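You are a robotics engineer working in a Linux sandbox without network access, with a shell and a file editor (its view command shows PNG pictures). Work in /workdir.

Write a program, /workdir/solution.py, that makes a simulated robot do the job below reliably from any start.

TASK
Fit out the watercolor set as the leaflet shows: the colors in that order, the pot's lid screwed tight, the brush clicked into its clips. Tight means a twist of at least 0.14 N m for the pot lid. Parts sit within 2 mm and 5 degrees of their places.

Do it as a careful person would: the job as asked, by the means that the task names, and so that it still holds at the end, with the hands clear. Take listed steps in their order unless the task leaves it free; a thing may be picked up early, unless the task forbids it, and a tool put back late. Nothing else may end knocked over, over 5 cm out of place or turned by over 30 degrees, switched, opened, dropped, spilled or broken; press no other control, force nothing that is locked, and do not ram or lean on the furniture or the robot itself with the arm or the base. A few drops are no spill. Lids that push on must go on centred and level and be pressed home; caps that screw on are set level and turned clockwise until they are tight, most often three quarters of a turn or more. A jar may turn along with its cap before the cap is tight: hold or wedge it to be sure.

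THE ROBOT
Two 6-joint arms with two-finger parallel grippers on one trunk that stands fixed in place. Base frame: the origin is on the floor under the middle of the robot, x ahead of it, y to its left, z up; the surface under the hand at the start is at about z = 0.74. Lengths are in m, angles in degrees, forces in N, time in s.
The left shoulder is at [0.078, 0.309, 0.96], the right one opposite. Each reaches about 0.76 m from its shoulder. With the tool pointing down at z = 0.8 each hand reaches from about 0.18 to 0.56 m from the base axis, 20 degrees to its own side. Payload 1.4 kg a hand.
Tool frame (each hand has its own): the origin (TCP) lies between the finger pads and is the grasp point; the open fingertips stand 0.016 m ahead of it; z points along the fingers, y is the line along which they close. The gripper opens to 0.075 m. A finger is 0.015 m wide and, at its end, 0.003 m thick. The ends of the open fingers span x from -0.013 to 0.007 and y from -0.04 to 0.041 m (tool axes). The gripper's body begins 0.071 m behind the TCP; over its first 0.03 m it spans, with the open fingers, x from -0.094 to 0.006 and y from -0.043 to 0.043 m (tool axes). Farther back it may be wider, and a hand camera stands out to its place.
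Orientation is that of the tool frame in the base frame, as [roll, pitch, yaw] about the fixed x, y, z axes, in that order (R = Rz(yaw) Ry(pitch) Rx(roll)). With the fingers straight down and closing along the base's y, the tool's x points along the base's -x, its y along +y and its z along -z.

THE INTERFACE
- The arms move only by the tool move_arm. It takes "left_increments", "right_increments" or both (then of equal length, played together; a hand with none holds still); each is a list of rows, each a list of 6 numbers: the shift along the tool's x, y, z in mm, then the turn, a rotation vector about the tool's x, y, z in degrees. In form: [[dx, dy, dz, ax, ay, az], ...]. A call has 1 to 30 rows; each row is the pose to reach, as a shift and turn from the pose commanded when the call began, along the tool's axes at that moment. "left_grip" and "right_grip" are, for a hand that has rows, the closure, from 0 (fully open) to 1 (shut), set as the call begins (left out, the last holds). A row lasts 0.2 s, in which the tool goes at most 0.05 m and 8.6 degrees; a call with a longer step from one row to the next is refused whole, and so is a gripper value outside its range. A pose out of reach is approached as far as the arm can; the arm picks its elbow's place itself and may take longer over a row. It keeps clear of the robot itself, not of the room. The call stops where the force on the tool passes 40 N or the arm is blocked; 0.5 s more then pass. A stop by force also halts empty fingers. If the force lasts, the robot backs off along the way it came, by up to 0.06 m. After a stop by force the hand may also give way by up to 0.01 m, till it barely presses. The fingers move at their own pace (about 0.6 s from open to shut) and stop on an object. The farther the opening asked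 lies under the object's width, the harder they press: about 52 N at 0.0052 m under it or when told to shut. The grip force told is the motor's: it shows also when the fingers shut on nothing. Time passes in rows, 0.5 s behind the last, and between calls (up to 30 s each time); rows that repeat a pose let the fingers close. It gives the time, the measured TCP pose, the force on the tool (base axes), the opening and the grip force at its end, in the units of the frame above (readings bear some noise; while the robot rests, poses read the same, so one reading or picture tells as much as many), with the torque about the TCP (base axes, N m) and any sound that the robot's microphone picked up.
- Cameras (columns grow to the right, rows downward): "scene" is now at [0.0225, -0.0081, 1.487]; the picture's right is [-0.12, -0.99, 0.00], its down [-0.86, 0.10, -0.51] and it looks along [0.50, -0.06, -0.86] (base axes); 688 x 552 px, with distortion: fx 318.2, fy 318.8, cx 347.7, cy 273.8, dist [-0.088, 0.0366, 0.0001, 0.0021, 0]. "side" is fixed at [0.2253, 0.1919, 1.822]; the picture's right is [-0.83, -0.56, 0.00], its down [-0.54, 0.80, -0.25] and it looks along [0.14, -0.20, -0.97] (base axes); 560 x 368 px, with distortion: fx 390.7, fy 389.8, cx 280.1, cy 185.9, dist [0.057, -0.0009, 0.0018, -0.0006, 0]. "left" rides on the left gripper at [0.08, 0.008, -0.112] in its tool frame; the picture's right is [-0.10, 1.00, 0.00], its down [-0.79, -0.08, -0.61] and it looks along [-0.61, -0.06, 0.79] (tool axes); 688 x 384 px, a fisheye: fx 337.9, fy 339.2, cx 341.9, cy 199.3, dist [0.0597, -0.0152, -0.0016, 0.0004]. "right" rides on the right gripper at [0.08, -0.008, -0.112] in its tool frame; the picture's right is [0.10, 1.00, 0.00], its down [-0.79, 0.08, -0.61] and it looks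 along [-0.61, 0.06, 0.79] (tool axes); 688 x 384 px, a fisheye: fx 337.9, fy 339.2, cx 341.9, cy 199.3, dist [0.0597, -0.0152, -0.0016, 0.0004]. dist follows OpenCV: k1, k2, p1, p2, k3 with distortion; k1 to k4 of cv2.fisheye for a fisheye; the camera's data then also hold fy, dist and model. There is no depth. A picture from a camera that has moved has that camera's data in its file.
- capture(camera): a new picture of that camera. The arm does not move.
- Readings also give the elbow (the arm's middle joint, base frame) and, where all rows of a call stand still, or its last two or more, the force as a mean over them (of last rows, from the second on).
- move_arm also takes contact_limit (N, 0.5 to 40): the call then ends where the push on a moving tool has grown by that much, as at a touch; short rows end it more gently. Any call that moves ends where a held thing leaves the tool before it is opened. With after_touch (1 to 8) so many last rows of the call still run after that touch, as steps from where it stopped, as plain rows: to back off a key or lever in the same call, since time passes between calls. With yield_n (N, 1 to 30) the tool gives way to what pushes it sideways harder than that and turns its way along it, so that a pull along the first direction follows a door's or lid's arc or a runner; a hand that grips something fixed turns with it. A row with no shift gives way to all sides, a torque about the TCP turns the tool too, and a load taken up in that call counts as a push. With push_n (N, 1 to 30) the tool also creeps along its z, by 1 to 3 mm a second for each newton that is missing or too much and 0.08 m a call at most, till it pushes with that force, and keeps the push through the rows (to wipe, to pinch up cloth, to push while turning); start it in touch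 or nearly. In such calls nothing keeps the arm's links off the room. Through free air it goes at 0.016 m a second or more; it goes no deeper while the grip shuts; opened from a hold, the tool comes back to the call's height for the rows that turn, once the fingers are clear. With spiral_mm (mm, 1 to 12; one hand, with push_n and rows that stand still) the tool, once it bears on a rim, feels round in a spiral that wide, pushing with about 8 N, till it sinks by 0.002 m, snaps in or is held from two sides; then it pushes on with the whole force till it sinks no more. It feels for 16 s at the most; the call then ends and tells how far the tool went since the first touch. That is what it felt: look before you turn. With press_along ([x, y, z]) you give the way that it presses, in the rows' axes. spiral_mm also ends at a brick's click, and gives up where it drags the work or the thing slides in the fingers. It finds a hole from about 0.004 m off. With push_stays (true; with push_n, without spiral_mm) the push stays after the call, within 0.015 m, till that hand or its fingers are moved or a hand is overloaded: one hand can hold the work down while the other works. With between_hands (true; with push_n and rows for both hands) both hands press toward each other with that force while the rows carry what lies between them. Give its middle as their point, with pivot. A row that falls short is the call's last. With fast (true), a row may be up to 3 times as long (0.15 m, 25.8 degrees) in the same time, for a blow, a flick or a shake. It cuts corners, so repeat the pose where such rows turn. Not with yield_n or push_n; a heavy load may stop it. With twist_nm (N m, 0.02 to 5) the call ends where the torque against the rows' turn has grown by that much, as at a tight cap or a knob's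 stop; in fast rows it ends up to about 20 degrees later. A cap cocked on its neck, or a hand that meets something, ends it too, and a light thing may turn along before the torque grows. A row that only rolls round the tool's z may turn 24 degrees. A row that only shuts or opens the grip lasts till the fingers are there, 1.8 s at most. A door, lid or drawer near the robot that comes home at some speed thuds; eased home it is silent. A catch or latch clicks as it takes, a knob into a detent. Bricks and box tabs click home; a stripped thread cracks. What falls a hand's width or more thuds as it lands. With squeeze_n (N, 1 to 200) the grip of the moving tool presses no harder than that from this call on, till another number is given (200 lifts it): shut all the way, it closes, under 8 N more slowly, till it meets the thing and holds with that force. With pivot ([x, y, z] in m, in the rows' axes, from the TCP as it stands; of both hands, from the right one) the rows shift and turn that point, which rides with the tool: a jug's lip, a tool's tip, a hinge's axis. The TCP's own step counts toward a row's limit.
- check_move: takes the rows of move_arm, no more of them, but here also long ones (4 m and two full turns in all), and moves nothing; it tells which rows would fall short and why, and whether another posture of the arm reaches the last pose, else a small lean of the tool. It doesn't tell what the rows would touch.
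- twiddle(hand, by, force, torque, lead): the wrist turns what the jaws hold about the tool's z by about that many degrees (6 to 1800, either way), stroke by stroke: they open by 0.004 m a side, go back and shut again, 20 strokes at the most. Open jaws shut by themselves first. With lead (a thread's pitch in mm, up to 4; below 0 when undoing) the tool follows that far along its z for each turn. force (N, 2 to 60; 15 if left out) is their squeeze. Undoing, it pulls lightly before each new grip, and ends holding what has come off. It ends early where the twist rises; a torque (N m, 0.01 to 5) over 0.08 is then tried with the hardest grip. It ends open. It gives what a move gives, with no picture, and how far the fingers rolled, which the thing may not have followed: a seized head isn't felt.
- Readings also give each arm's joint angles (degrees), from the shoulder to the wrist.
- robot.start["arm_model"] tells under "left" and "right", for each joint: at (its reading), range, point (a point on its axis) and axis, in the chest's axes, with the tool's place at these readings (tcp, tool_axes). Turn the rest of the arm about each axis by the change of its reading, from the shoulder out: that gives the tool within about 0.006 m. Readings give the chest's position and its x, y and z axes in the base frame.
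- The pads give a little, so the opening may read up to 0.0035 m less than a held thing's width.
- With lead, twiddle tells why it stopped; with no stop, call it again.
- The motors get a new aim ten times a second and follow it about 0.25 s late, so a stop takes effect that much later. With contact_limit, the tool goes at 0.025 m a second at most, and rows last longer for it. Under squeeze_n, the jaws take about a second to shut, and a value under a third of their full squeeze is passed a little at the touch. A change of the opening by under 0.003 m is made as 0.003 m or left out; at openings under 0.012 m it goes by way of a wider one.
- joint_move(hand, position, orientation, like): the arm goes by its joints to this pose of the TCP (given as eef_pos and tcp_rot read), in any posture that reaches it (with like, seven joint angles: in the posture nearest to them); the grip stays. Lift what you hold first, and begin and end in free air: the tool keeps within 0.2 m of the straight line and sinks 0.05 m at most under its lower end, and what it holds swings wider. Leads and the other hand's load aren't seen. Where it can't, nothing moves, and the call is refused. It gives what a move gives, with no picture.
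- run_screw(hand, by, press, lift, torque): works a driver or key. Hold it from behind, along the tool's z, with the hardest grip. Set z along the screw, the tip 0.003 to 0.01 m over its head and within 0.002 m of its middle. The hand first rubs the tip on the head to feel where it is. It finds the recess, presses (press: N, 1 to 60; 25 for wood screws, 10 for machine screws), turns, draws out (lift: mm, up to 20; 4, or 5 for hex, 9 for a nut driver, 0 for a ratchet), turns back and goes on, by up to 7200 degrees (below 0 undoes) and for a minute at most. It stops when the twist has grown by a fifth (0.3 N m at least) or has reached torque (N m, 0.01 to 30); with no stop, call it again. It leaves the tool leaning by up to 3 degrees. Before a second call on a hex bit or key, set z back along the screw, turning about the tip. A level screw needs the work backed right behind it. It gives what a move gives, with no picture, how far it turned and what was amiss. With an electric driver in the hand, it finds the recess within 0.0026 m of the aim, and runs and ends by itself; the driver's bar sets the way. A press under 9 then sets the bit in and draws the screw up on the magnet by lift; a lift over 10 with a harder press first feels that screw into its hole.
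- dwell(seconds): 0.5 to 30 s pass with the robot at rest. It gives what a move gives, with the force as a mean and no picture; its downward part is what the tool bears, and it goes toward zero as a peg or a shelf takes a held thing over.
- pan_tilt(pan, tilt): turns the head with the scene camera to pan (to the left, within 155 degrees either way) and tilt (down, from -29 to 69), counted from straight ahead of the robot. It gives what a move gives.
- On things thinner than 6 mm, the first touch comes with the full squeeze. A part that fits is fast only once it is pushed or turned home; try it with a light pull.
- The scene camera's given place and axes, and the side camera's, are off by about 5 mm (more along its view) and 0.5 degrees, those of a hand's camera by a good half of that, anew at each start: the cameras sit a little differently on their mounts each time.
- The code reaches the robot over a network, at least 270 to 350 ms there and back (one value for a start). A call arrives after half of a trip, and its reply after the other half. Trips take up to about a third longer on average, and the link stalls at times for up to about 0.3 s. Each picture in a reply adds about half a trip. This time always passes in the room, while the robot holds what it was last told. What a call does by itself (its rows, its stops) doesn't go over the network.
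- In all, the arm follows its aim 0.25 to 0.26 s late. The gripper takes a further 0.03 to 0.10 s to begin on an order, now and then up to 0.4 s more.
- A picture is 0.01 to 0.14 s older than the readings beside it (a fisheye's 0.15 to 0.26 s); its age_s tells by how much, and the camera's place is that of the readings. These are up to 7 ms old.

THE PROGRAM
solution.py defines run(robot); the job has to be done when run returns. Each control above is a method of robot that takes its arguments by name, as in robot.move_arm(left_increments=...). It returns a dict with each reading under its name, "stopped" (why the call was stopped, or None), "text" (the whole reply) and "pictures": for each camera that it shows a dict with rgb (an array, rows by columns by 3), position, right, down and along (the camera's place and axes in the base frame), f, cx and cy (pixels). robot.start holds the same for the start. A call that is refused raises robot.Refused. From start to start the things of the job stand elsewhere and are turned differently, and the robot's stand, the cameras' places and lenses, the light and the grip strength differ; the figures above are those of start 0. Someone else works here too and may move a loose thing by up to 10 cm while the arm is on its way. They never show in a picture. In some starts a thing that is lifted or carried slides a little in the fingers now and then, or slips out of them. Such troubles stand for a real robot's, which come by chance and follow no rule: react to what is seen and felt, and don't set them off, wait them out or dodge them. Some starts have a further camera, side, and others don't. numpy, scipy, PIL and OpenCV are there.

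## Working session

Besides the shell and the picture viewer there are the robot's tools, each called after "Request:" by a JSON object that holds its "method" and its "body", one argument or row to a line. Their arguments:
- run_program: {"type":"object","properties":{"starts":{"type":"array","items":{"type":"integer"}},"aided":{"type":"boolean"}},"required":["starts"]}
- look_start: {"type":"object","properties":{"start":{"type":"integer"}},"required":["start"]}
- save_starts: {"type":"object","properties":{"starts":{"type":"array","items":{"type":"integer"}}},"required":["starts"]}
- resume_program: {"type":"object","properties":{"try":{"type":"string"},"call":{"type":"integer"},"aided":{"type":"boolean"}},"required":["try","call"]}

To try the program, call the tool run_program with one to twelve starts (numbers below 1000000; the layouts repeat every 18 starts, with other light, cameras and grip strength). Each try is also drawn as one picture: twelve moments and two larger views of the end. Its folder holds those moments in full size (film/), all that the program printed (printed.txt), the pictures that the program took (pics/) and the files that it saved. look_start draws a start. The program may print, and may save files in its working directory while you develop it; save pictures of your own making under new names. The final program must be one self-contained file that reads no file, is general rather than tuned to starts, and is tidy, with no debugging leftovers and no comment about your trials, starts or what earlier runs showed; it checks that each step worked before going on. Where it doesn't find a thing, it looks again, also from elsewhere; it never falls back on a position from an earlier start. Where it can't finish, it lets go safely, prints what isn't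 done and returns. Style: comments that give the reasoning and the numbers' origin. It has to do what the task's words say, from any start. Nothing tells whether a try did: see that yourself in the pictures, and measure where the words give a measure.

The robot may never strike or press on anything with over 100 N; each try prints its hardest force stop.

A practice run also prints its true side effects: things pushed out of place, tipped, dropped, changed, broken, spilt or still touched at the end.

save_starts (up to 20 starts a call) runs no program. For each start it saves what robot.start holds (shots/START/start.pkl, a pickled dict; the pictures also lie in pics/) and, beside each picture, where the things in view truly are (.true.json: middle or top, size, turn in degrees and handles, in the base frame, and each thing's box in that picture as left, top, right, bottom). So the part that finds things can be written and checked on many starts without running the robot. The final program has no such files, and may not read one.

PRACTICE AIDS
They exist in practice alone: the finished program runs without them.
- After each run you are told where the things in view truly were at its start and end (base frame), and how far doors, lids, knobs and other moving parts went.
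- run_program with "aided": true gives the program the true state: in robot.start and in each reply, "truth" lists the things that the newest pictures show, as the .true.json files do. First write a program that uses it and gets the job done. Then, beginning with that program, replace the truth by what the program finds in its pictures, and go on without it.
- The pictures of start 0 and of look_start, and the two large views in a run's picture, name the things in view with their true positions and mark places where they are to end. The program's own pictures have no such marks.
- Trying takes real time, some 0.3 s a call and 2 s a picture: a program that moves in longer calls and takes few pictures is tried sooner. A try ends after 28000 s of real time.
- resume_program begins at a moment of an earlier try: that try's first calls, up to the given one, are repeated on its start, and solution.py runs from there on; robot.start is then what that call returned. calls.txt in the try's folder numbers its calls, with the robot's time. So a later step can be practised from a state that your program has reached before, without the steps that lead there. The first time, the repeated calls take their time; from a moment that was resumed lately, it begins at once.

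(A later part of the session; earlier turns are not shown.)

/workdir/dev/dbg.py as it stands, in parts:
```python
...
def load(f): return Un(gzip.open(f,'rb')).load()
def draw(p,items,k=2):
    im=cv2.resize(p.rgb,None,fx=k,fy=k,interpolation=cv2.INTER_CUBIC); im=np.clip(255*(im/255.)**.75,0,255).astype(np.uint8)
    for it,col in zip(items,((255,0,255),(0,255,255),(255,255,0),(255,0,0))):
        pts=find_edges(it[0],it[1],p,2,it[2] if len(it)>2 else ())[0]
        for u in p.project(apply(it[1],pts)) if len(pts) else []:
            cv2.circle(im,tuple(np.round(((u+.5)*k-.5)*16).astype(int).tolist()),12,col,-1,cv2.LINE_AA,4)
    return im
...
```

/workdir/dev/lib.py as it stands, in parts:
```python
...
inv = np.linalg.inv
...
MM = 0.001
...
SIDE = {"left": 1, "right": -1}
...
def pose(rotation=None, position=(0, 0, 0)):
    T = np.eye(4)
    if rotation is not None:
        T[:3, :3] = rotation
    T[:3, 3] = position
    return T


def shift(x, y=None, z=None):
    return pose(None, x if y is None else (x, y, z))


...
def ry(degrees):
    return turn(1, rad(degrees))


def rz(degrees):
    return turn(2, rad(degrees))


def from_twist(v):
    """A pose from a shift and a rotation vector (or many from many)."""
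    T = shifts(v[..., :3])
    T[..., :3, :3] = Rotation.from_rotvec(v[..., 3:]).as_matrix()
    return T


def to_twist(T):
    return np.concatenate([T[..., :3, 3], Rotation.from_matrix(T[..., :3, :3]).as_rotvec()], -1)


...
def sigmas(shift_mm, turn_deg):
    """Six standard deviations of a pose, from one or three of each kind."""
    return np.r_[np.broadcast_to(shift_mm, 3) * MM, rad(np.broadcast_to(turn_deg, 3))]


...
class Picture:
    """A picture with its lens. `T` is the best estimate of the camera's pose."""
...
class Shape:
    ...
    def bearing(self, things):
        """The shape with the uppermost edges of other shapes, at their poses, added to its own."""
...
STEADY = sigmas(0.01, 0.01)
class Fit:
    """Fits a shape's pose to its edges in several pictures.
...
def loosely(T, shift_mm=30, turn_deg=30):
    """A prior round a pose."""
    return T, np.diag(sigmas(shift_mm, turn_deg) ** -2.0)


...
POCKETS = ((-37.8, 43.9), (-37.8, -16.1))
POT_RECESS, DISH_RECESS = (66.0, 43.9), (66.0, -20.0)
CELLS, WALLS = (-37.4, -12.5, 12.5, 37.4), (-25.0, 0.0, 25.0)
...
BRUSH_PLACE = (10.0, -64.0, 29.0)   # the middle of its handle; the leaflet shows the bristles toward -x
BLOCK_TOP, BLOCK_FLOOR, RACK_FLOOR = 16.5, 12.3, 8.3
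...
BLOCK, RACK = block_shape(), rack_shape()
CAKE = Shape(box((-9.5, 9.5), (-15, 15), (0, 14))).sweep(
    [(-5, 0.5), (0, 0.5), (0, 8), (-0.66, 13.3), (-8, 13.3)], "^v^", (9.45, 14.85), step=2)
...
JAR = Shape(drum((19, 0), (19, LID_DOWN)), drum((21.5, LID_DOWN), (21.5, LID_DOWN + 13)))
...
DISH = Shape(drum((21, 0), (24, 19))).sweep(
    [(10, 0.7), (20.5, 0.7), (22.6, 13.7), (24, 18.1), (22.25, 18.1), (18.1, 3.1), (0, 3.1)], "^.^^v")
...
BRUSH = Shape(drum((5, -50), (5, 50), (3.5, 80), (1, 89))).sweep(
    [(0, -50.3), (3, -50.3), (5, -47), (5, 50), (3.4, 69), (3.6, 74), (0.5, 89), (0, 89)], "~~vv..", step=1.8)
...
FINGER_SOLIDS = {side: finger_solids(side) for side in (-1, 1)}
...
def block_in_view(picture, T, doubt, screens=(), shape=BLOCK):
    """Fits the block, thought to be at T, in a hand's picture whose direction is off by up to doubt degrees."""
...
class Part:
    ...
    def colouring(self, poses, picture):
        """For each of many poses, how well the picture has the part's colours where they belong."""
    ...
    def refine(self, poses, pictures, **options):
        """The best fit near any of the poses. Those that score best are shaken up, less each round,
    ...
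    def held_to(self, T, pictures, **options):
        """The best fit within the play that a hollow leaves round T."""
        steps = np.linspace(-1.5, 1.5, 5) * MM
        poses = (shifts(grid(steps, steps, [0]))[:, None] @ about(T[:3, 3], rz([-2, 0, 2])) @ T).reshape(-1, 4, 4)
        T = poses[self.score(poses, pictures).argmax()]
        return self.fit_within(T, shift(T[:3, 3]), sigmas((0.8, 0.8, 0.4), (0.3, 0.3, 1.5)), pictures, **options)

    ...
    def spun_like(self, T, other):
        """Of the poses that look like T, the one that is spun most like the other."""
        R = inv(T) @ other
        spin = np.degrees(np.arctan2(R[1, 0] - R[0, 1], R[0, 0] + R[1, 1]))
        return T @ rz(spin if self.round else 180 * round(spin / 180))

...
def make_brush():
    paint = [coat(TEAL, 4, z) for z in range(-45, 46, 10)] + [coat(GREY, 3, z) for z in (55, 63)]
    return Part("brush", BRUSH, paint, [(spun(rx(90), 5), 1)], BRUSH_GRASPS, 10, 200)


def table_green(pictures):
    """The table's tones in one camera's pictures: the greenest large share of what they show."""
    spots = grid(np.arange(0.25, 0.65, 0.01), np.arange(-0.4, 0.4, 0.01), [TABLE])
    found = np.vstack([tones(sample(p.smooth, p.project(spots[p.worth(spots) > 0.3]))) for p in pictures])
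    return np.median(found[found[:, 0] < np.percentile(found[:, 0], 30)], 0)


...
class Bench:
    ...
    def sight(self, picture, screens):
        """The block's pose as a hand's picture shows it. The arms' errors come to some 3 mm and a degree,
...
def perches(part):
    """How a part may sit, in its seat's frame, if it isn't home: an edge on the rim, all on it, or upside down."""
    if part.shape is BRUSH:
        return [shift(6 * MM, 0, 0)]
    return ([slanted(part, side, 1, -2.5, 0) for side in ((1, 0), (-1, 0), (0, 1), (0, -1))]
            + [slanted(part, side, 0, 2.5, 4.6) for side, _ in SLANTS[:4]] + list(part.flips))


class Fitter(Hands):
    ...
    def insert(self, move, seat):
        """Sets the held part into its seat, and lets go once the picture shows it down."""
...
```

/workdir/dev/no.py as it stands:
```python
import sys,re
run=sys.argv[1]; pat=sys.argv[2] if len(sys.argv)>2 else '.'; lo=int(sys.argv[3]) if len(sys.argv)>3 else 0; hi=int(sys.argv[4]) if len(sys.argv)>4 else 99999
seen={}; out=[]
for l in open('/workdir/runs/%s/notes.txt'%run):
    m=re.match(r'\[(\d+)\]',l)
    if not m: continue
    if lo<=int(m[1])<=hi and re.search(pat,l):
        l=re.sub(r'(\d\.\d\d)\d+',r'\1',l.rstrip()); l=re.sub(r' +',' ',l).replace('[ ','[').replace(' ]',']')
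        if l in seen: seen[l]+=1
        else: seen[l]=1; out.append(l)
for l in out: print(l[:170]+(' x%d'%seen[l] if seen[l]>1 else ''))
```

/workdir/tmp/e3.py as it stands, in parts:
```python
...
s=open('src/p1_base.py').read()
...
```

View /workdir/tmp/a.png

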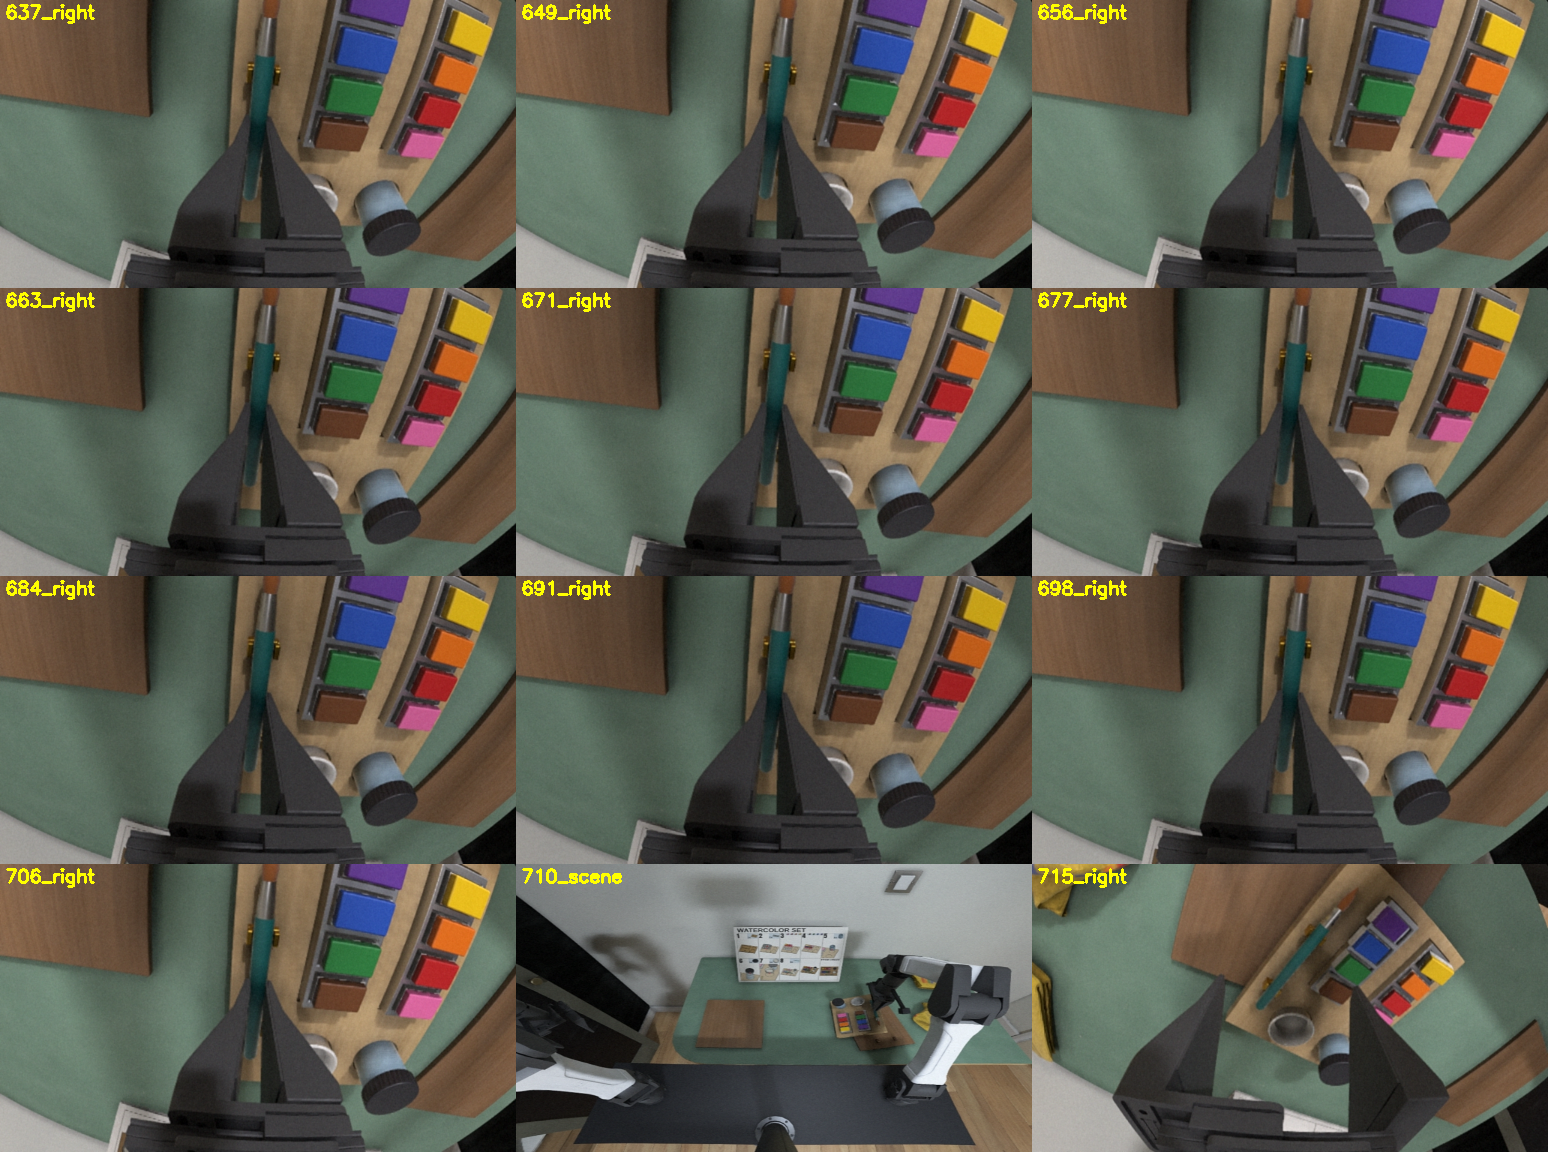

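```bash
cd /workdir && awk '$1>=520 && $1<=600 {printf "%s:%s:%s  ", $1,$2,substr($4,1,4)}' runs/042_start305/calls.txt; echo; ls runs/042_start305/pics | grep png | awk -F_ '$1>560 && $1<640' | tr '\n' ' '; python - <<'E'
import cv2,numpy as np,glob,os
d='/workdir/runs/042_start305/pics/'
names=sorted([os.path.basename(f)[:-4] for f in glob.glob(d+'*.png') if 580<int(os.path.basename(f).split('_')[0])<636])[-15:]
ims=[]
for n in names:
    im=cv2.imread(d+n+'.png'); im=cv2.resize(im,(516,288)); cv2.putText(im,n,(5,18),0,.6,(0,255,255),2); ims.append(im)
while len(ims)%3: ims.append(0*ims[0])
cv2.imwrite('/workdir/tmp/a.png',np.vstack([np.hstack(ims[i:i+3]) for i in range(0,len(ims),3)]))
E
```

```text
520:1166.0:move  521:1170.0:move  522:1173.6:move  523:1174.0:capt  524:1177.5:move  525:1180.8:move  526:1181.1:capt  527:1182.5:move  528:1183.8:move  529:1186.7:move  530:1189.4:move  531:1189.8:capt  532:1194.2:move  533:1194.6:capt  534:1198.8:move  535:1201.9:move  536:1202.3:capt  537:1204.7:move  538:1205.1:capt  539:1208.0:move  540:1209.1:move  541:1210.3:move  542:1210.7:capt  543:1212.8:move  544:1217.5:move  545:1217.9:capt  546:1220.0:move  547:1222.3:move  548:1224.5:move  549:1224.9:capt  550:1227.0:move  551:1229.3:move  552:1231.8:move  553:1234.1:move  554:1236.3:move  555:1236.7:capt  556:1238.6:move  557:1240.1:move  558:1242.0:move  559:1243.0:move  560:1244.3:move  561:1247.0:move  562:1250.1:move  563:1250.5:capt  564:1255.3:move  565:1255.7:capt  566:1260.3:move  567:1260.7:capt  568:1263.2:move  569:1263.8:capt  570:1266.7:move  571:1267.7:move  572:1269.0:move  573:1269.4:capt  574:1271.5:move  575:1273.1:move  576:1273.5:capt  577:1276.6:move  578:1279.1:move  579:1281.2:move  580:1281.5:capt  581:1283.4:move  582:1285.1:move  583:1286.5:move  584:1288.0:move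  585:1290.1:move  586:1292.0:move  587:1294.9:move  588:1297.1:move  589:1299.6:move  590:1301.9:move  591:1303.8:move  592:1304.1:capt  593:1306.5:move  594:1309.0:move  595:1311.5:move  596:1314.0:move  597:1316.3:move  598:1318.8:move  599:1319.1:capt  600:1321.4:move  
563_left.png 568_right.png 570_right.png 574_right.png 578_right.png 581_right.png 586_right.png 588_right.png 592_right.png 594_right.png 598_right.png 601_right.png 605_right.png 611_right.png 619_right.png 621_right.png 623_right.png 625_right.png 630_right.png 633_right.png 637_right.png 
```

View /workdir/tmp/a.png

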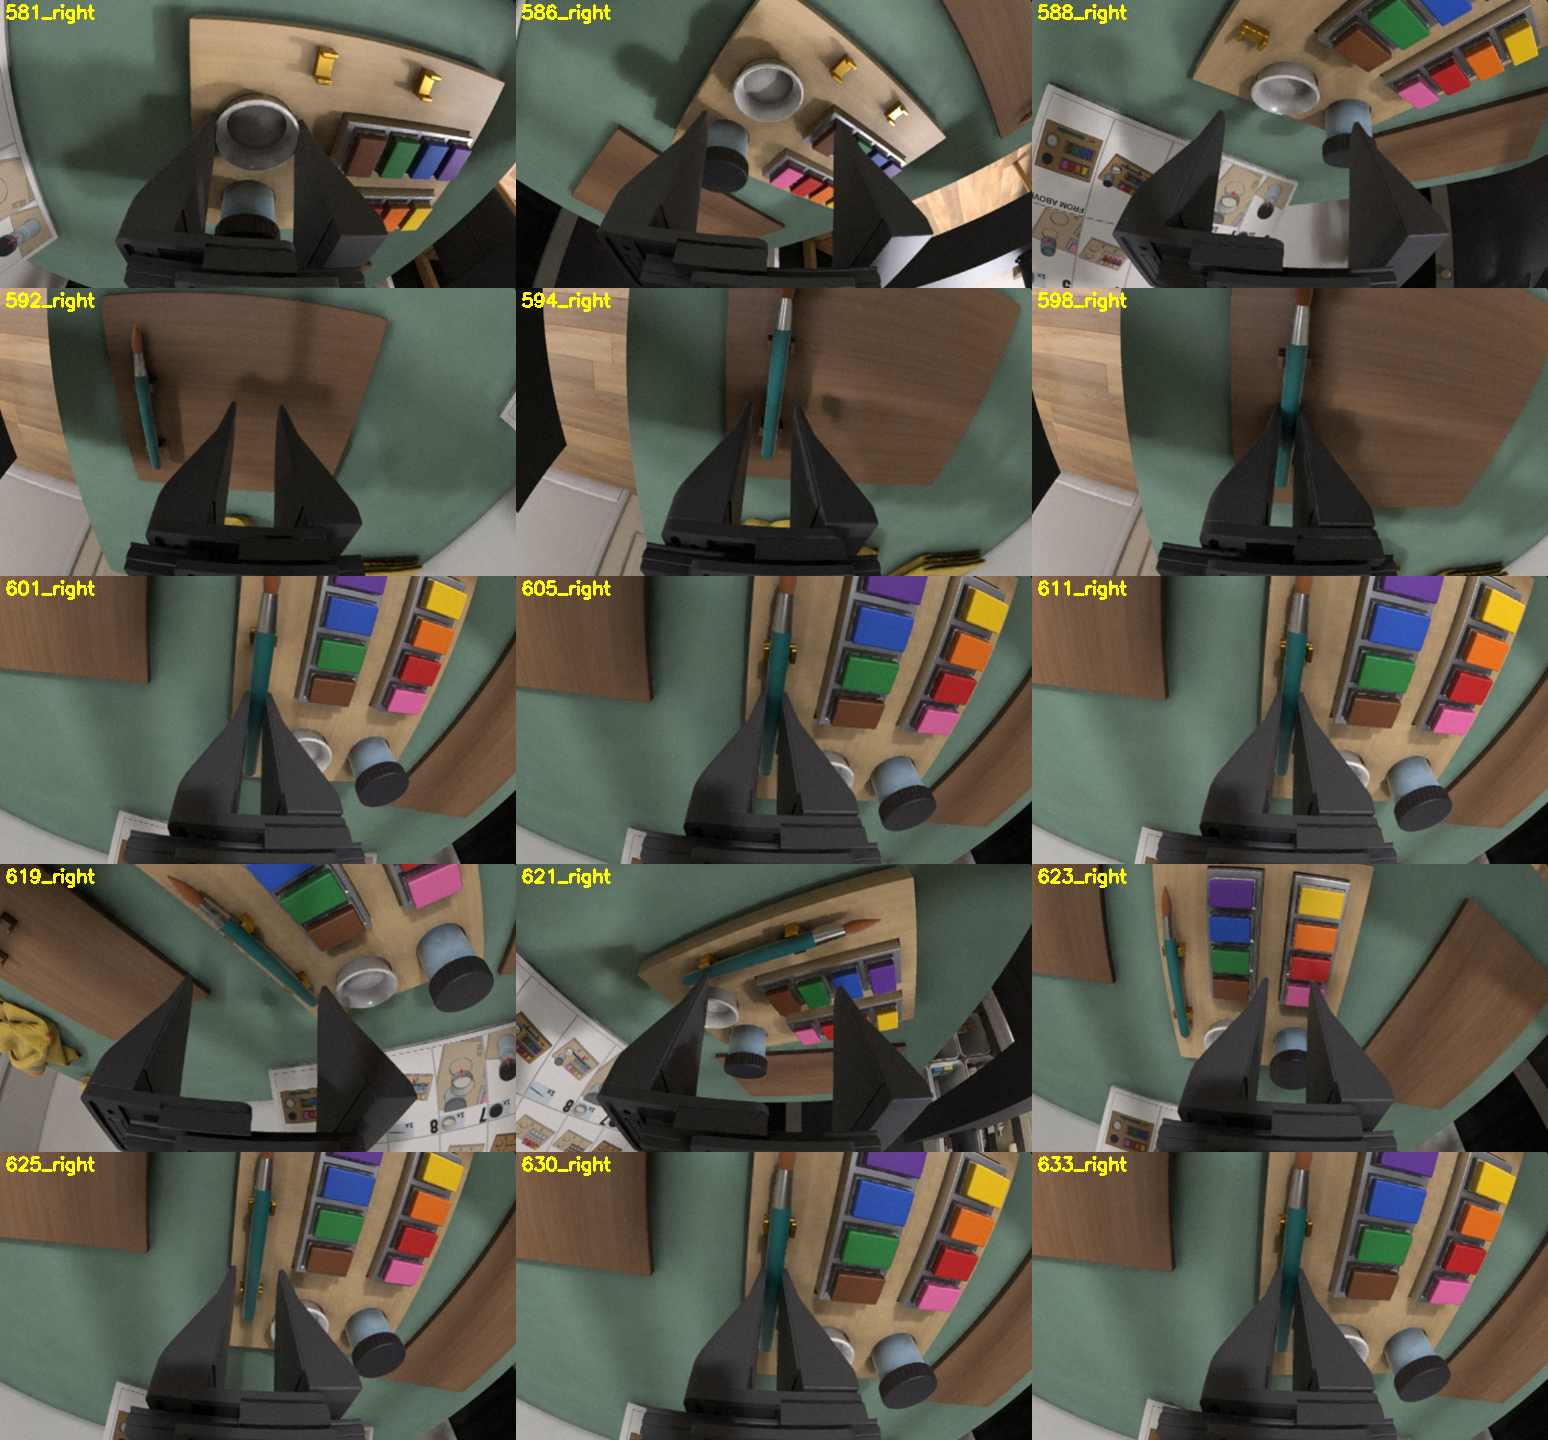

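```bash
cd /workdir && cat > dev/pj.py <<'E'
"""judge the brush in saved pictures of an unlogged run"""
import sys,json,glob,pickle; sys.path.insert(0,'/workdir/dev')
from dbg import *
import lib
def pic(run,name,opening=0.075):
    d=json.load(open('/workdir/runs/%s/pics/%s.json'%(run,name))); d['rgb']=cv2.imread('/workdir/runs/%s/pics/%s.png'%(run,name))[:,:,::-1].copy()
    p=Picture(d); side=SIDE[name.split('_')[1]]
    u,_,v=np.linalg.svd([[-0.0977*side,-0.787,-0.6092],[0.9952,-0.0772*side,-0.0599*side],[0,-0.6121,0.7907]])
    lens=pose(u@v,(0.08,0.008*side,-0.1123))
    p.border[292:,150:540]=1
    p.robot=[(inv(lens)@shift(0,s*opening/2,0),solid) for s,solids in FINGER_SOLIDS.items() for solid in solids]
    return p
E
cat > tmp/t1.py <<'E'
import sys; sys.path.insert(0,'/workdir/dev')
from pj import *
lib.note=lambda *w:print(*w); lib.show=lambda *a:None; lib.truth=lambda *a:None
run='042_start305'
B=shift(.409,-.101,.74)@rz(15)
import os
early=sorted(os.path.basename(f)[:-4] for f in glob.glob('/workdir/runs/%s/pics/*_right.png'%run))
early=[n for n in early if 0<int(n.split('_')[0])<100]
green=table_green([pic(run,n) for n in early]); print(green,len(early))
ps=[]
for n in ('619_right','621_right'):
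    p=pic(run,n); p.green=green
    f=block_in_view(p,B,8); print(n,f.support,to_twist(inv(B)@f.T)/sigmas(1,1))
    p.T=B@inv(f.T)@p.T; ps.append(p)
seat=shift(np.array(BRUSH_PLACE)*MM)@ry(-90); S=B@seat
b=make_brush()
opt=dict(screens=[(B,BLOCK.solids[0])],wobble=sigmas(.4,.08))
seated=b.held_to(S,ps,**opt); wrong=b.held_to(S@perches(b)[0],ps,**opt)
free=b.refine(np.array([wrong.T,seated.T,S]),ps,**opt)
for n,f in (('seated',seated),('wrong',wrong),('free',free)): print(n,'%.2f %.2f'%(f.merit,f.support),to_twist(inv(S)@b.spun_like(f.T,S))/sigmas(1,1),[round(float(b.colouring(f.T[None],p)[0]),2) for p in ps],f.hits)
ims=[draw(p,[(BRUSH,seated.T),(BLOCK,B)],3) for p in ps]
cv2.imwrite('/workdir/tmp/a.png',np.vstack([ims[0][0:650,600:1600],ims[1][100:600,500:1500]])[:,:,::-1])
E
python tmp/t1.py; python dev/no.py 041_start199 'JUDGE brush'; for r in runs/04[01]_* runs/039_*; do grep -h "JUDGE brush" $r/notes.txt 2>/dev/null | head -1| cut -c1-110; done
```

```text
[-0.2  0.1  4.6] 15
619_right 0.3721612515175463 [13.1  5.8  3.7 -1.1 -3.1  0.3]
621_right 0.3923649550853082 [ 3.3  6.7 10.7  2.3 -3.4 -1.5]
seated 0.35 0.39 [-0.  -1.1 -0.3  0.  -0.3 -0. ] [0.52, 0.12] [(np.float64(79.03258461217995), np.float64(161.0)), (np.float64(47.57194030143025), np.float64(162.75))]
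wrong 0.33 0.43 [ 5.6  2.7  1.5 -1.3  0.7 -0. ] [0.49, 0.0] [(np.float64(90.40059054259606), np.float64(157.0)), (np.float64(43.11530652352282), np.float64(148.25))]
free 0.63 0.67 [-7.9 -4.3 -1.   0.6  1.1  0. ] [0.59, 0.59] [(np.float64(102.90468699756266), np.float64(168.0)), (np.float64(130.92582579952722), np.float64(177.5))]
[759] JUDGE brush seated 0.67/0.74 wrong 0 0.35 free 0.70/0.75 [-1.1 0.3 -0.5 0. -0. -0.] [-1.2 0.4 -0.5 0.1 -0.1 0.]
[768] JUDGE brush seated 0.70/0.79 wrong 0 0.73 free 0.69/0.80 [-0.7 -0.3 -0.1 -0. 0.7 -0.] [-0.6 -0.3 -0. -0.1 0.3 0.]
[759] JUDGE brush seated 0.67/0.74 wrong 0 0.35 free 0.70/0.75 [-1.1  0.3 -0.5  0.  -0.  -0. ] [-1.2  0.4 -0.5
[702] JUDGE brush seated 0.65/0.67 wrong 0 0.39 free 0.62/0.64 [-1.1  0.4  0.1  0.4  0.1  0. ] [-1.2  0.3  0.2
[891] JUDGE brush seated 0.65/0.73 wrong 0 0.39 free 0.69/0.74 [-1.1  0.6  0.1  0.1 -0.4 -0. ] [-1.2  0.8  0.1
[583] JUDGE brush seated 0.65/0.66 wrong 0 0.38 free 0.67/0.69 [-1.3 -0.4 -0.1  0.2  0.2  0. ] [-1.2 -0.4 -0.1
[694] JUDGE brush seated 0.68/0.73 wrong 0 0.50 free 0.68/0.74 [-1.2  0.1  0.   0.2  0.2  0. ] [-1.   0.   0.1
[721] JUDGE brush seated 0.67/0.70 wrong 0 0.33 free 0.70/0.71 [-0.7  0.6  0.7  0.3 -1.4  0. ] [-0.8  0.8  0.6
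[684] JUDGE brush seated 0.61/0.68 wrong 0 0.46 free 0.63/0.73 [-0.6 -0.2  0.4  0.3 -0.9 -0. ] [-0.9 -0.4  0.3
[642] JUDGE brush seated 0.64/0.73 wrong 0 0.43 free 0.65/0.75 [-1.5  0.2 -0.4  0.2  0.9  0. ] [-1.  -0.3  0.1
[605] JUDGE brush seated 0.64/0.76 wrong 0 0.48 free 0.67/0.77 [-0.7  0.1  0.3 -0.1 -0.2  0. ] [-0.7  0.2  0.3
[1057] JUDGE brush seated 0.65/0.73 wrong 0 0.36 free 0.70/0.75 [-1.   0.2 -0.1 -0.2  0.  -0. ] [-1.1  0.3 -0.
[725] JUDGE brush seated 0.64/0.74 wrong 0 0.42 free 0.65/0.76 [-0.9  0.2  0.1 -0.  -0.1  0. ] [-1.   0.3  0. 
[563] JUDGE brush seated 0.65/0.60 wrong 0 0.34 free 0.65/0.62 [-1.5 -0.5 -0.2  0.1  0.8 -0. ] [-0.3  0.6  1.2
[715] JUDGE brush seated 0.68/0.75 wrong 0 0.43 free 0.68/0.74 [-0.7  0.3  0.8  0.  -1.1 -0. ] [-0.7  0.4  0.7
[526] JUDGE brush seated 0.65/0.76 wrong 0 0.46 free 0.65/0.77 [-0.8  0.1 -0.   0.2 -0.1  0. ] [-0.7  0.1 -0. 
[632] JUDGE brush seated 0.63/0.72 wrong 0 0.38 free 0.63/0.71 [-1.6  0.4 -0.4  0.6  0.4  0. ] [-1.2  0.1 -0.2
[541] JUDGE brush seated 0.64/0.75 wrong 0 0.48 free 0.67/0.78 [-1.1  0.6  0.3  0.1 -0.1 -0. ] [-1.1  0.6  0.3
[605] JUDGE brush seated 0.64/0.75 wrong 0 0.37 free 0.66/0.79 [-1.   0.3  0.1  0.5 -0.3 -0. ] [-1.   0.4  0.1
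[654] JUDGE brush seated 0.68/0.74 wrong 0 0.30 free 0.69/0.76 [-0.7  0.4  0.2  0.8  0.2  0. ] [-0.8  0.4  0.2
```

View /workdir/tmp/a.png

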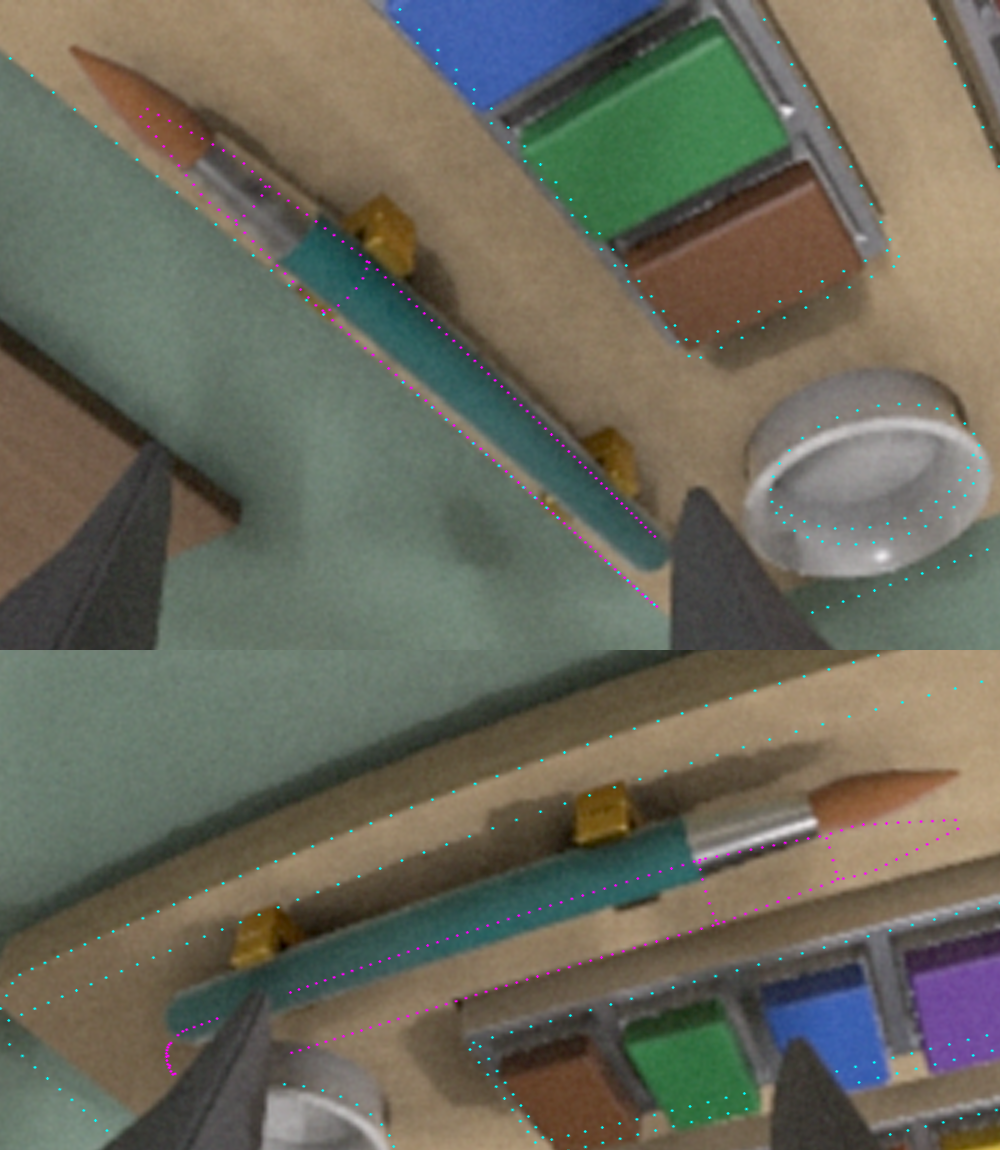

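```bash
cd /workdir && cat > tmp/t1.py <<'E'
import sys; sys.path.insert(0,'/workdir/dev')
from pj import *
lib.note=lambda *w:print(*w); lib.show=lambda *a:None; lib.truth=lambda *a:None
run='042_start305'
B=shift(.409,-.101,.74)@rz(15)
import os
early=sorted(os.path.basename(f)[:-4] for f in glob.glob('/workdir/runs/%s/pics/*_right.png'%run))
early=[n for n in early if 0<int(n.split('_')[0])<100]
green=table_green([pic(run,n) for n in early])
hol=lambda c:shift(np.r_[c,BLOCK_FLOOR]*MM)
seats=[(hol(c),RACK) for c in POCKETS]+[(hol(c)@shift(x*MM,0,RACK_FLOOR*MM),CAKE) for c in POCKETS for x in CELLS]
shape=BLOCK.bearing(seats)
seat=shift(np.array(BRUSH_PLACE)*MM)@ry(-90); S=B@seat
al=seats+[(hol(POT_RECESS),JAR),(hol(DISH_RECESS),DISH)]
screens=[(B@T,s) for T,sh in al for s in sh.solids]
ps=[]
rng=np.random.default_rng(0)
for n in ('619_right','621_right'):
    p=pic(run,n); p.green=green
    best=None
    for k in range(6):
        f=block_in_view(p,B if best is None else best.T,6,screens,shape)
        if best is None or f.support>best.support: best=f
        g=best.T; sc=[(g@T,s) for T,sh in al for s in sh.solids]
        for j in range(12):
            h=g@from_twist(rng.normal(size=6)*sigmas(4,1)); f=Fit(shape,h,[p],loosely(h,10,3),(10,7,5,3,2,2),sc,STEADY)
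            if f.support>best.support: best=f
    f=best; print(n,f.support,f.seen,to_twist(inv(B)@f.T)/sigmas(1,1), np.sqrt(np.diag(f.spread))/sigmas(1,1))
    p.T=B@inv(f.T)@p.T; ps.append(p)
    # how the program's own sight would do from 2-4 mm off
    out=[]
    for j in range(12):
        G=B@from_twist(rng.normal(size=6)*sigmas(2,.4)); b=Bench.__new__(Bench); b.block=G; b.parts=[]
        for T,sh in al:
            q=type('P',(),{})(); q.T=G@T; q.seat=T; q.shape=sh; q.centre=q.T[:3,3]; b.parts.append(q)
        try: out.append(np.round((inv(B)@b.sight(p,b.screens())@seat-seat)[:3,3]/MM,1))
        except Trouble: out.append('lost')
    print(*out)
b=make_brush()
opt=dict(screens=screens+[(B,BLOCK.solids[0])],wobble=sigmas(.4,.08))
seated=b.held_to(S,ps,**opt); wrong=b.held_to(S@perches(b)[0],ps,**opt)
free=b.refine(np.array([wrong.T,seated.T,S]),ps,**opt)
for n,f in (('seated',seated),('wrong',wrong),('free',free)): print(n,'%.2f %.2f'%(f.merit,f.support),to_twist(inv(S)@b.spun_like(f.T,S))/sigmas(1,1),[round(float(b.colouring(f.T[None],p)[0]),2) for p in ps])
ims=[draw(p,[(BRUSH,seated.T),(shape,B,screens)],3) for p in ps]
cv2.imwrite('/workdir/tmp/a.png',np.vstack([ims[0][0:650,600:1600],ims[1][100:600,500:1500]])[:,:,::-1])
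E
OMP_NUM_THREADS=1 python tmp/t1.py
```

```text
619_right 0.828281278214122 133.375 [ 2.2  6.4  3.7 -1.3 -2.2 -0.3] [0.2 0.1 0.1 0.1 0.1 0.1]
sight 0.72/144 [-1.2 -1.   0.2 -0.6  0.7 -0.5]
sight 0.89/96 [ 0.6  1.5 -1.5 -1.  -0.2 -0.8]
sight 0.58/93 [ 0.4 -1.4 -1.6  0.3 -0.8 -0.1]
sight 0.78/110 [-1.  -1.1 -1.7  0.3  0.   0.4]
sight 0.76/136 [ 1.8 -2.3  0.2 -0.3  0.5  0.7]
sight 0.79/112 [ 2.2 -2.3 -2.3 -0.2  0.2  0.1]
sight 0.74/143 [ 0.6  0.8  5.1  0.2  0.1 -0.7]
sight 0.71/153 [-0.2 -2.8  0.7  0.1  1.6 -0.2]
sight 0.68/173 [-1.1 -3.6  1.   0.   0.3  0.5]
sight 0.91/90 [ 2.   1.1 -2.8 -0.6  0.4 -0.1]
sight 0.87/104 [ 0.2  1.8 -2.3  0.1  0.1 -0.3]
sight 0.82/101 [ 2.7 -1.3 -2.6  0.8  0.7  0.3]
[0.7 0.2 0.1] [0.4 0.7 0.6] [ 2.1  1.  -2.9] [-0.3 -0.4 -0.4] [-0.  0.  0.] [ 0.1  0.  -0. ] [-0.   0.2  0.2] [ 0.2  0.  -0. ] [-0.  -0.1 -0.1] [0.6 0.7 0.6] [0.6 0.7 0.6] [ 0.1 -1.1 -1. ]
621_right 0.8428985237254275 304.125 [ 1.6 -1.2  3.3 -0.9 -1.7 -0.4] [0.1 0.1 0.1 0.1 0.1 0.1]
sight 0.84/281 [ 0.5  3.1  0.8 -0.2 -0.2  0.4]
sight 0.89/252 [-0.8 -2.1 -3.8  0.3  0.1 -0.1]
sight 0.78/300 [5.8 1.1 0.5 0.2 0.6 0.1]
sight 0.83/329 [ 1.5 -1.5  1.7  0.1  0.  -0.2]
sight 0.86/239 [ 5.1  0.6 -1.4  0.2  0.7 -0.1]
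sight 0.84/298 [-0.7  0.5  2.3  0.3  0.1  0.3]
sight 0.84/279 [ 3.8  1.5  0.2  0.2  0.  -0. ]
sight 0.86/291 [-1.9 -4.2 -1.8  0.6  0.9 -0. ]
sight 0.86/258 [-0.1  2.3 -0.5  0.3 -0.1  0.1]
sight 0.85/281 [-0.7  3.5  0.9  0.1  0.6 -0.8]
sight 0.84/332 [ 1.1 -2.7  1.2  0.1 -0.5 -0.1]
sight 0.84/359 [-0.4 -0.5  2.6  0.2  0.3 -0.1]
[0. 0. 0.] [-0.4  0.2 -0.4] [-0. -0.  0.] [-0.1  0.  -0.1] [ 0.1 -0.1  0.1] [-0.  0. -0.] [ 0.  -0.   0.1] [-0.3  0.2 -0.3] [ 0.  -0.   0.1] [ 0. -0.  0.] [-0.   0.  -0.1] [-0.1  0.  -0.1]
seated 0.58 0.61 [-0.2 -0.8  0.4  0.1 -0.4 -0. ] [0.54, 0.57]
wrong 0.38 0.47 [ 5.8  2.   1.  -0.8  0.5 -0. ] [0.47, 0.16]
free 0.67 0.76 [-1.4  0.1  0.2  0.9  0.6 -0. ] [0.58, 0.58]
```

View /workdir/tmp/a.png

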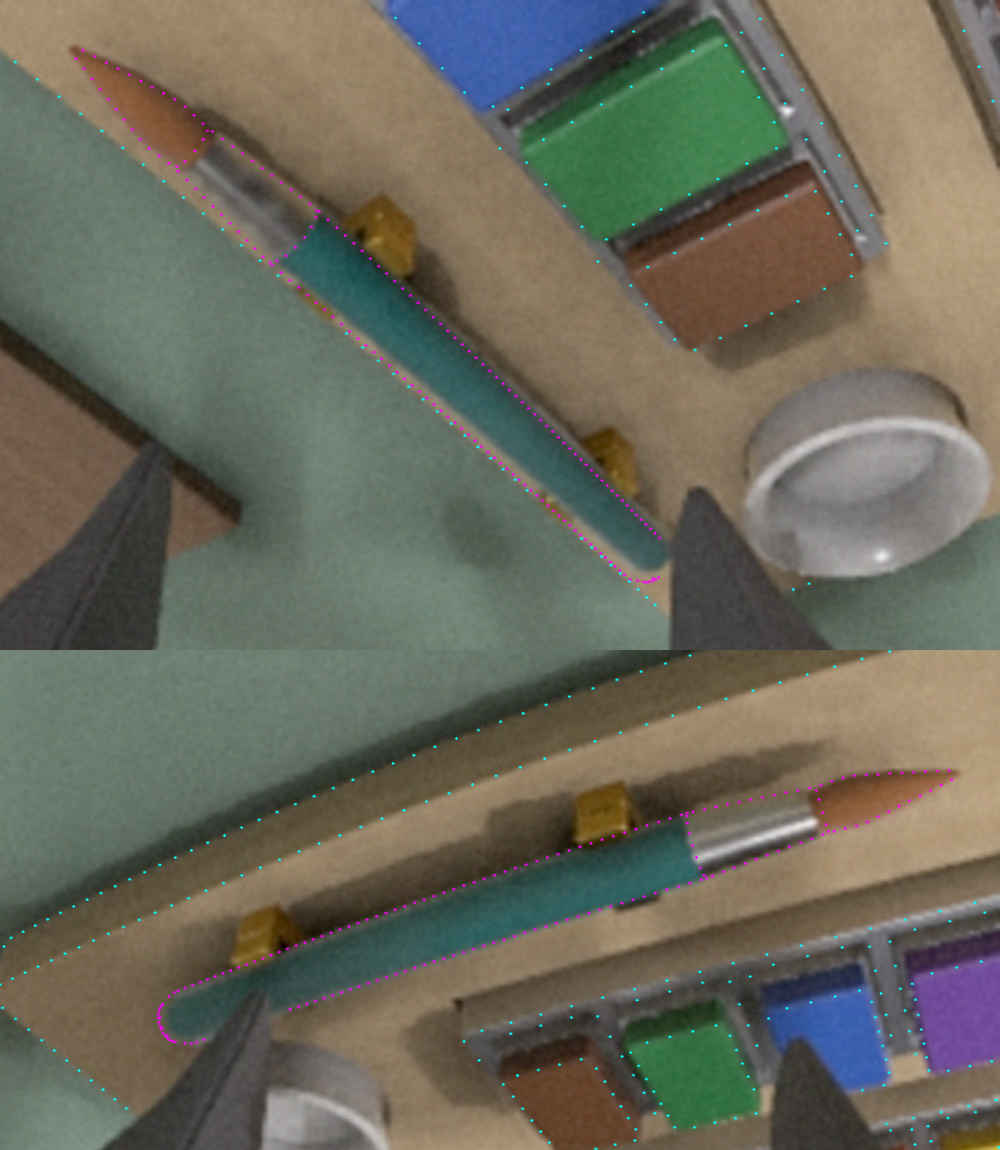

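```bash
cd /workdir && cat > tmp/t2.py <<'E'
import sys; sys.path.insert(0,'/workdir/dev')
from pj import *
lib.note=lambda *w:None; lib.show=lambda *a:None; lib.truth=lambda *a:None
run='042_start305'
B=shift(.409,-.101,.74)@rz(15)
hol=lambda c:shift(np.r_[c,BLOCK_FLOOR]*MM)
seats=[(hol(c),RACK) for c in POCKETS]+[(hol(c)@shift(x*MM,0,RACK_FLOOR*MM),CAKE) for c in POCKETS for x in CELLS]
shape=BLOCK.bearing(seats)
seat=shift(np.array(BRUSH_PLACE)*MM)@ry(-90)
al=seats+[(hol(POT_RECESS),JAR),(hol(DISH_RECESS),DISH)]
rng=np.random.default_rng(0); g=B
for n in ('601','605','611','630','633','637','649','663','706'):
    p=pic(run,n+'_right',.009); best=None
    for k in range(3):
        sc=[(g@T,s) for T,sh in al for s in sh.solids]
        f=block_in_view(p,g,4,sc,shape)
        if best is None or f.support>best.support: best=f
        for j in range(8):
            g=best.T; sc=[(g@T,s) for T,sh in al for s in sh.solids]
            h=g@from_twist(rng.normal(size=6)*sigmas(4,1.5)); f=Fit(shape,h,[p],loosely(h,10,3),(10,7,5,3,2,2),sc,STEADY)
            if f.support>best.support: best=f
    g=best.T
    print(n,'cam z %.1f'%(p.T[2,3]*1e3),'%.2f'%best.support,to_twist(inv(B)@g)/sigmas(1,1),'seat in cam',(inv(p.T)@g@seat)[:3,3]/MM, 'seat z %.1f'%((g@seat)[2,3]*1e3))
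E
OMP_NUM_THREADS=1 python tmp/t2.py; python - <<'E'
import sys,glob,collections; sys.path.insert(0,'/workdir/dev')
import re
c=collections.Counter()
for f in glob.glob('/workdir/runs/04[01]*/notes.txt')+glob.glob('/workdir/runs/039*/notes.txt'):
    t=open(f).read()
    print(f.split('/')[-2],[re.sub(r'\[.*?\]','',l).split()[1]+('!' if 'snap' in l or 'click' in l else '') for l in t.split('\n') if '] press ' in l], t.count('in clips'))
E
sed -n 80,140p dev/dbg.py; grep -h "in clips\|\] press" runs/041_start232/notes.txt | cut -c1-200
```

```text
601 cam z 913.3 0.83 [-0.6  4.2  1.6 -1.3 -1.7  0.1] seat in cam [ -0.1 -19.8 166.1] seat z 772.4
605 cam z 887.1 0.75 [-0.7  2.   1.  -1.3 -1.8 -0.2] seat in cam [ -0.3  -4.3 146.5] seat z 771.7
611 cam z 887.7 0.76 [-1.2  3.1  1.1 -1.1 -1.7 -0.1] seat in cam [ -0.4  -5.1 146. ] seat z 771.7
630 cam z 889.3 0.79 [-1.4  3.1  1.9 -1.2 -1.7 -0.1] seat in cam [ -0.6  -5.3 146.1] seat z 772.5
633 cam z 901.1 0.82 [-2.6  0.   8.5 -5.  -1.6 -0.9] seat in cam [ -0.6  -5.5 146.2] seat z 783.3
637 cam z 899.3 0.77 [-1.9 -1.4  6.3 -4.3 -1.9 -1. ] seat in cam [ -1.   -6.2 147.6] seat z 780.4
649 cam z 900.2 0.77 [-3.2 -2.5  7.8 -5.4 -1.6 -0.8] seat in cam [ -0.7  -6.1 146.9] seat z 782.9
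663 cam z 890.9 0.87 [-0.5  1.6  0.8 -0.4 -2.  -0.4] seat in cam [ -0.9  -7.3 148.7] seat z 770.6
706 cam z 896.3 0.78 [ 2.1 -3.4  4.4 -3.  -2.   0.2] seat in cam [ -0.7  -7.9 149.4] seat z 777.0
041_start225 ['10', '15'] 1
041_start228 ['10!', '15'] 6
041_start232 ['10', '15', '20!', '24'] 2
041_start204 ['10', '15'] 1
041_start217 ['10!', '15'] 1
041_start223 ['10', '15'] 3
041_start220 ['10', '15', '20!', '24'] 4
041_start222 ['10', '15'] 2
041_start199 ['10', '15!', '20'] 1
041_start229 ['10!', '15'] 3
039_start209 ['10!', '15'] 1
039_start200 ['10', '15', '20!', '24'] 2
039_start214 ['10', '15', '20!', '24'] 1
039_start202 ['10!', '15'] 2
039_start212 ['10', '15', '20!', '24'] 1
039_start204 [] 0
039_start199 [] 0
039_start210 ['10', '15!', '20'] 1
039_start205 ['10', '15'] 2
039_start213 ['10!', '15'] 2
        import kin0
        from PIL import Image
        s.d='/workdir/runs/'+run; s.L=kin0.readlog(s.d); s.start=s.L[0][2]; s.files={n:c['file'] for n,_,c,_,_ in kin0.shots(s.d)}; s.i=0; s.n=0; s.last={}
        s.first=s.L[1][2]['n']-1
    def __getattr__(s,name):
        def f(**kw):
            from PIL import Image
            s.i+=1
            if s.i>=len(s.L): raise Done()
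            nm,_,r=s.L[s.i]; s.n=r['n']
            if nm!=name: print('replay parts at',s.n,nm,name); raise Done()
            if name=='capture': r['pictures'][kw['camera']]['rgb']=np.array(Image.open(s.files[r['n']]))
            s.last=r
            return r
        return f
def replay(run):
    import sys
    F[0]=sys.stdout; R[0]=Replay(run); lib.show=lambda *a:None; lib.mark=lambda *a:None
    return R[0]
def resume(run,n):
    """the job at the last checkpoint before call n, with the log set to play on from there"""
    import glob
    rp=replay(run); f=[f for f in sorted(glob.glob(rp.d+'/ck_*')) if int(f[-8:-4])<=n][-1]
    job=restore(f); rp.i=rp.n-rp.first; return job
def keep(tag,*things): dump((things,R[0].last.get('truth'),R[0].start.get('truth')),'keep_%04d_%s.pkl'%(R[0].n,tag))
lib.keep=keep; lib.SETBACKS=Trouble
class Capped(BaseException): pass
CAP=[1e9,1e9]; TROUBLES=[0]
_note=note
def note(*w):
    _note(*w)
    if w and w[0]=='TROUBLE': TROUBLES[0]+=1
    if time.time()-T0>CAP[0] or TROUBLES[0]>CAP[1]: CAP[:]=1e9,1e9; raise Capped()
lib.note=note
def guarded(f,seconds=1e9,troubles=1e9):
    CAP[:]=seconds,troubles
    try: f()
    except Capped: note('CAPPED')
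    except Exception: note('CRASH',traceback.format_exc())
    note('END real %.0f'%(time.time()-T0))
[1039] in clips 0.56 0.0 [-0.8  0.2 -1.1] [ 0.3 -0.7 -1. ] False
[1045] in clips 0.55 0.0 [-0.7 -0.3 -0. ] [-0.5  0.7 -1.1] False
[1046] press 10 [-0.7, -1.6, 8.3] None [-0.9  0.5 -1.1]
[1047] press 15 [1.9, 1.1, 14.2] None [-0.9  0.7 -1.9]
[1048] press 20 [0.0, -0.6, 17.8] snap [-1.5  0.5 -2.8]
[1049] press 24 [2.3, -0.1, 21.0] None [-2.2  0.3 -3.6]
```

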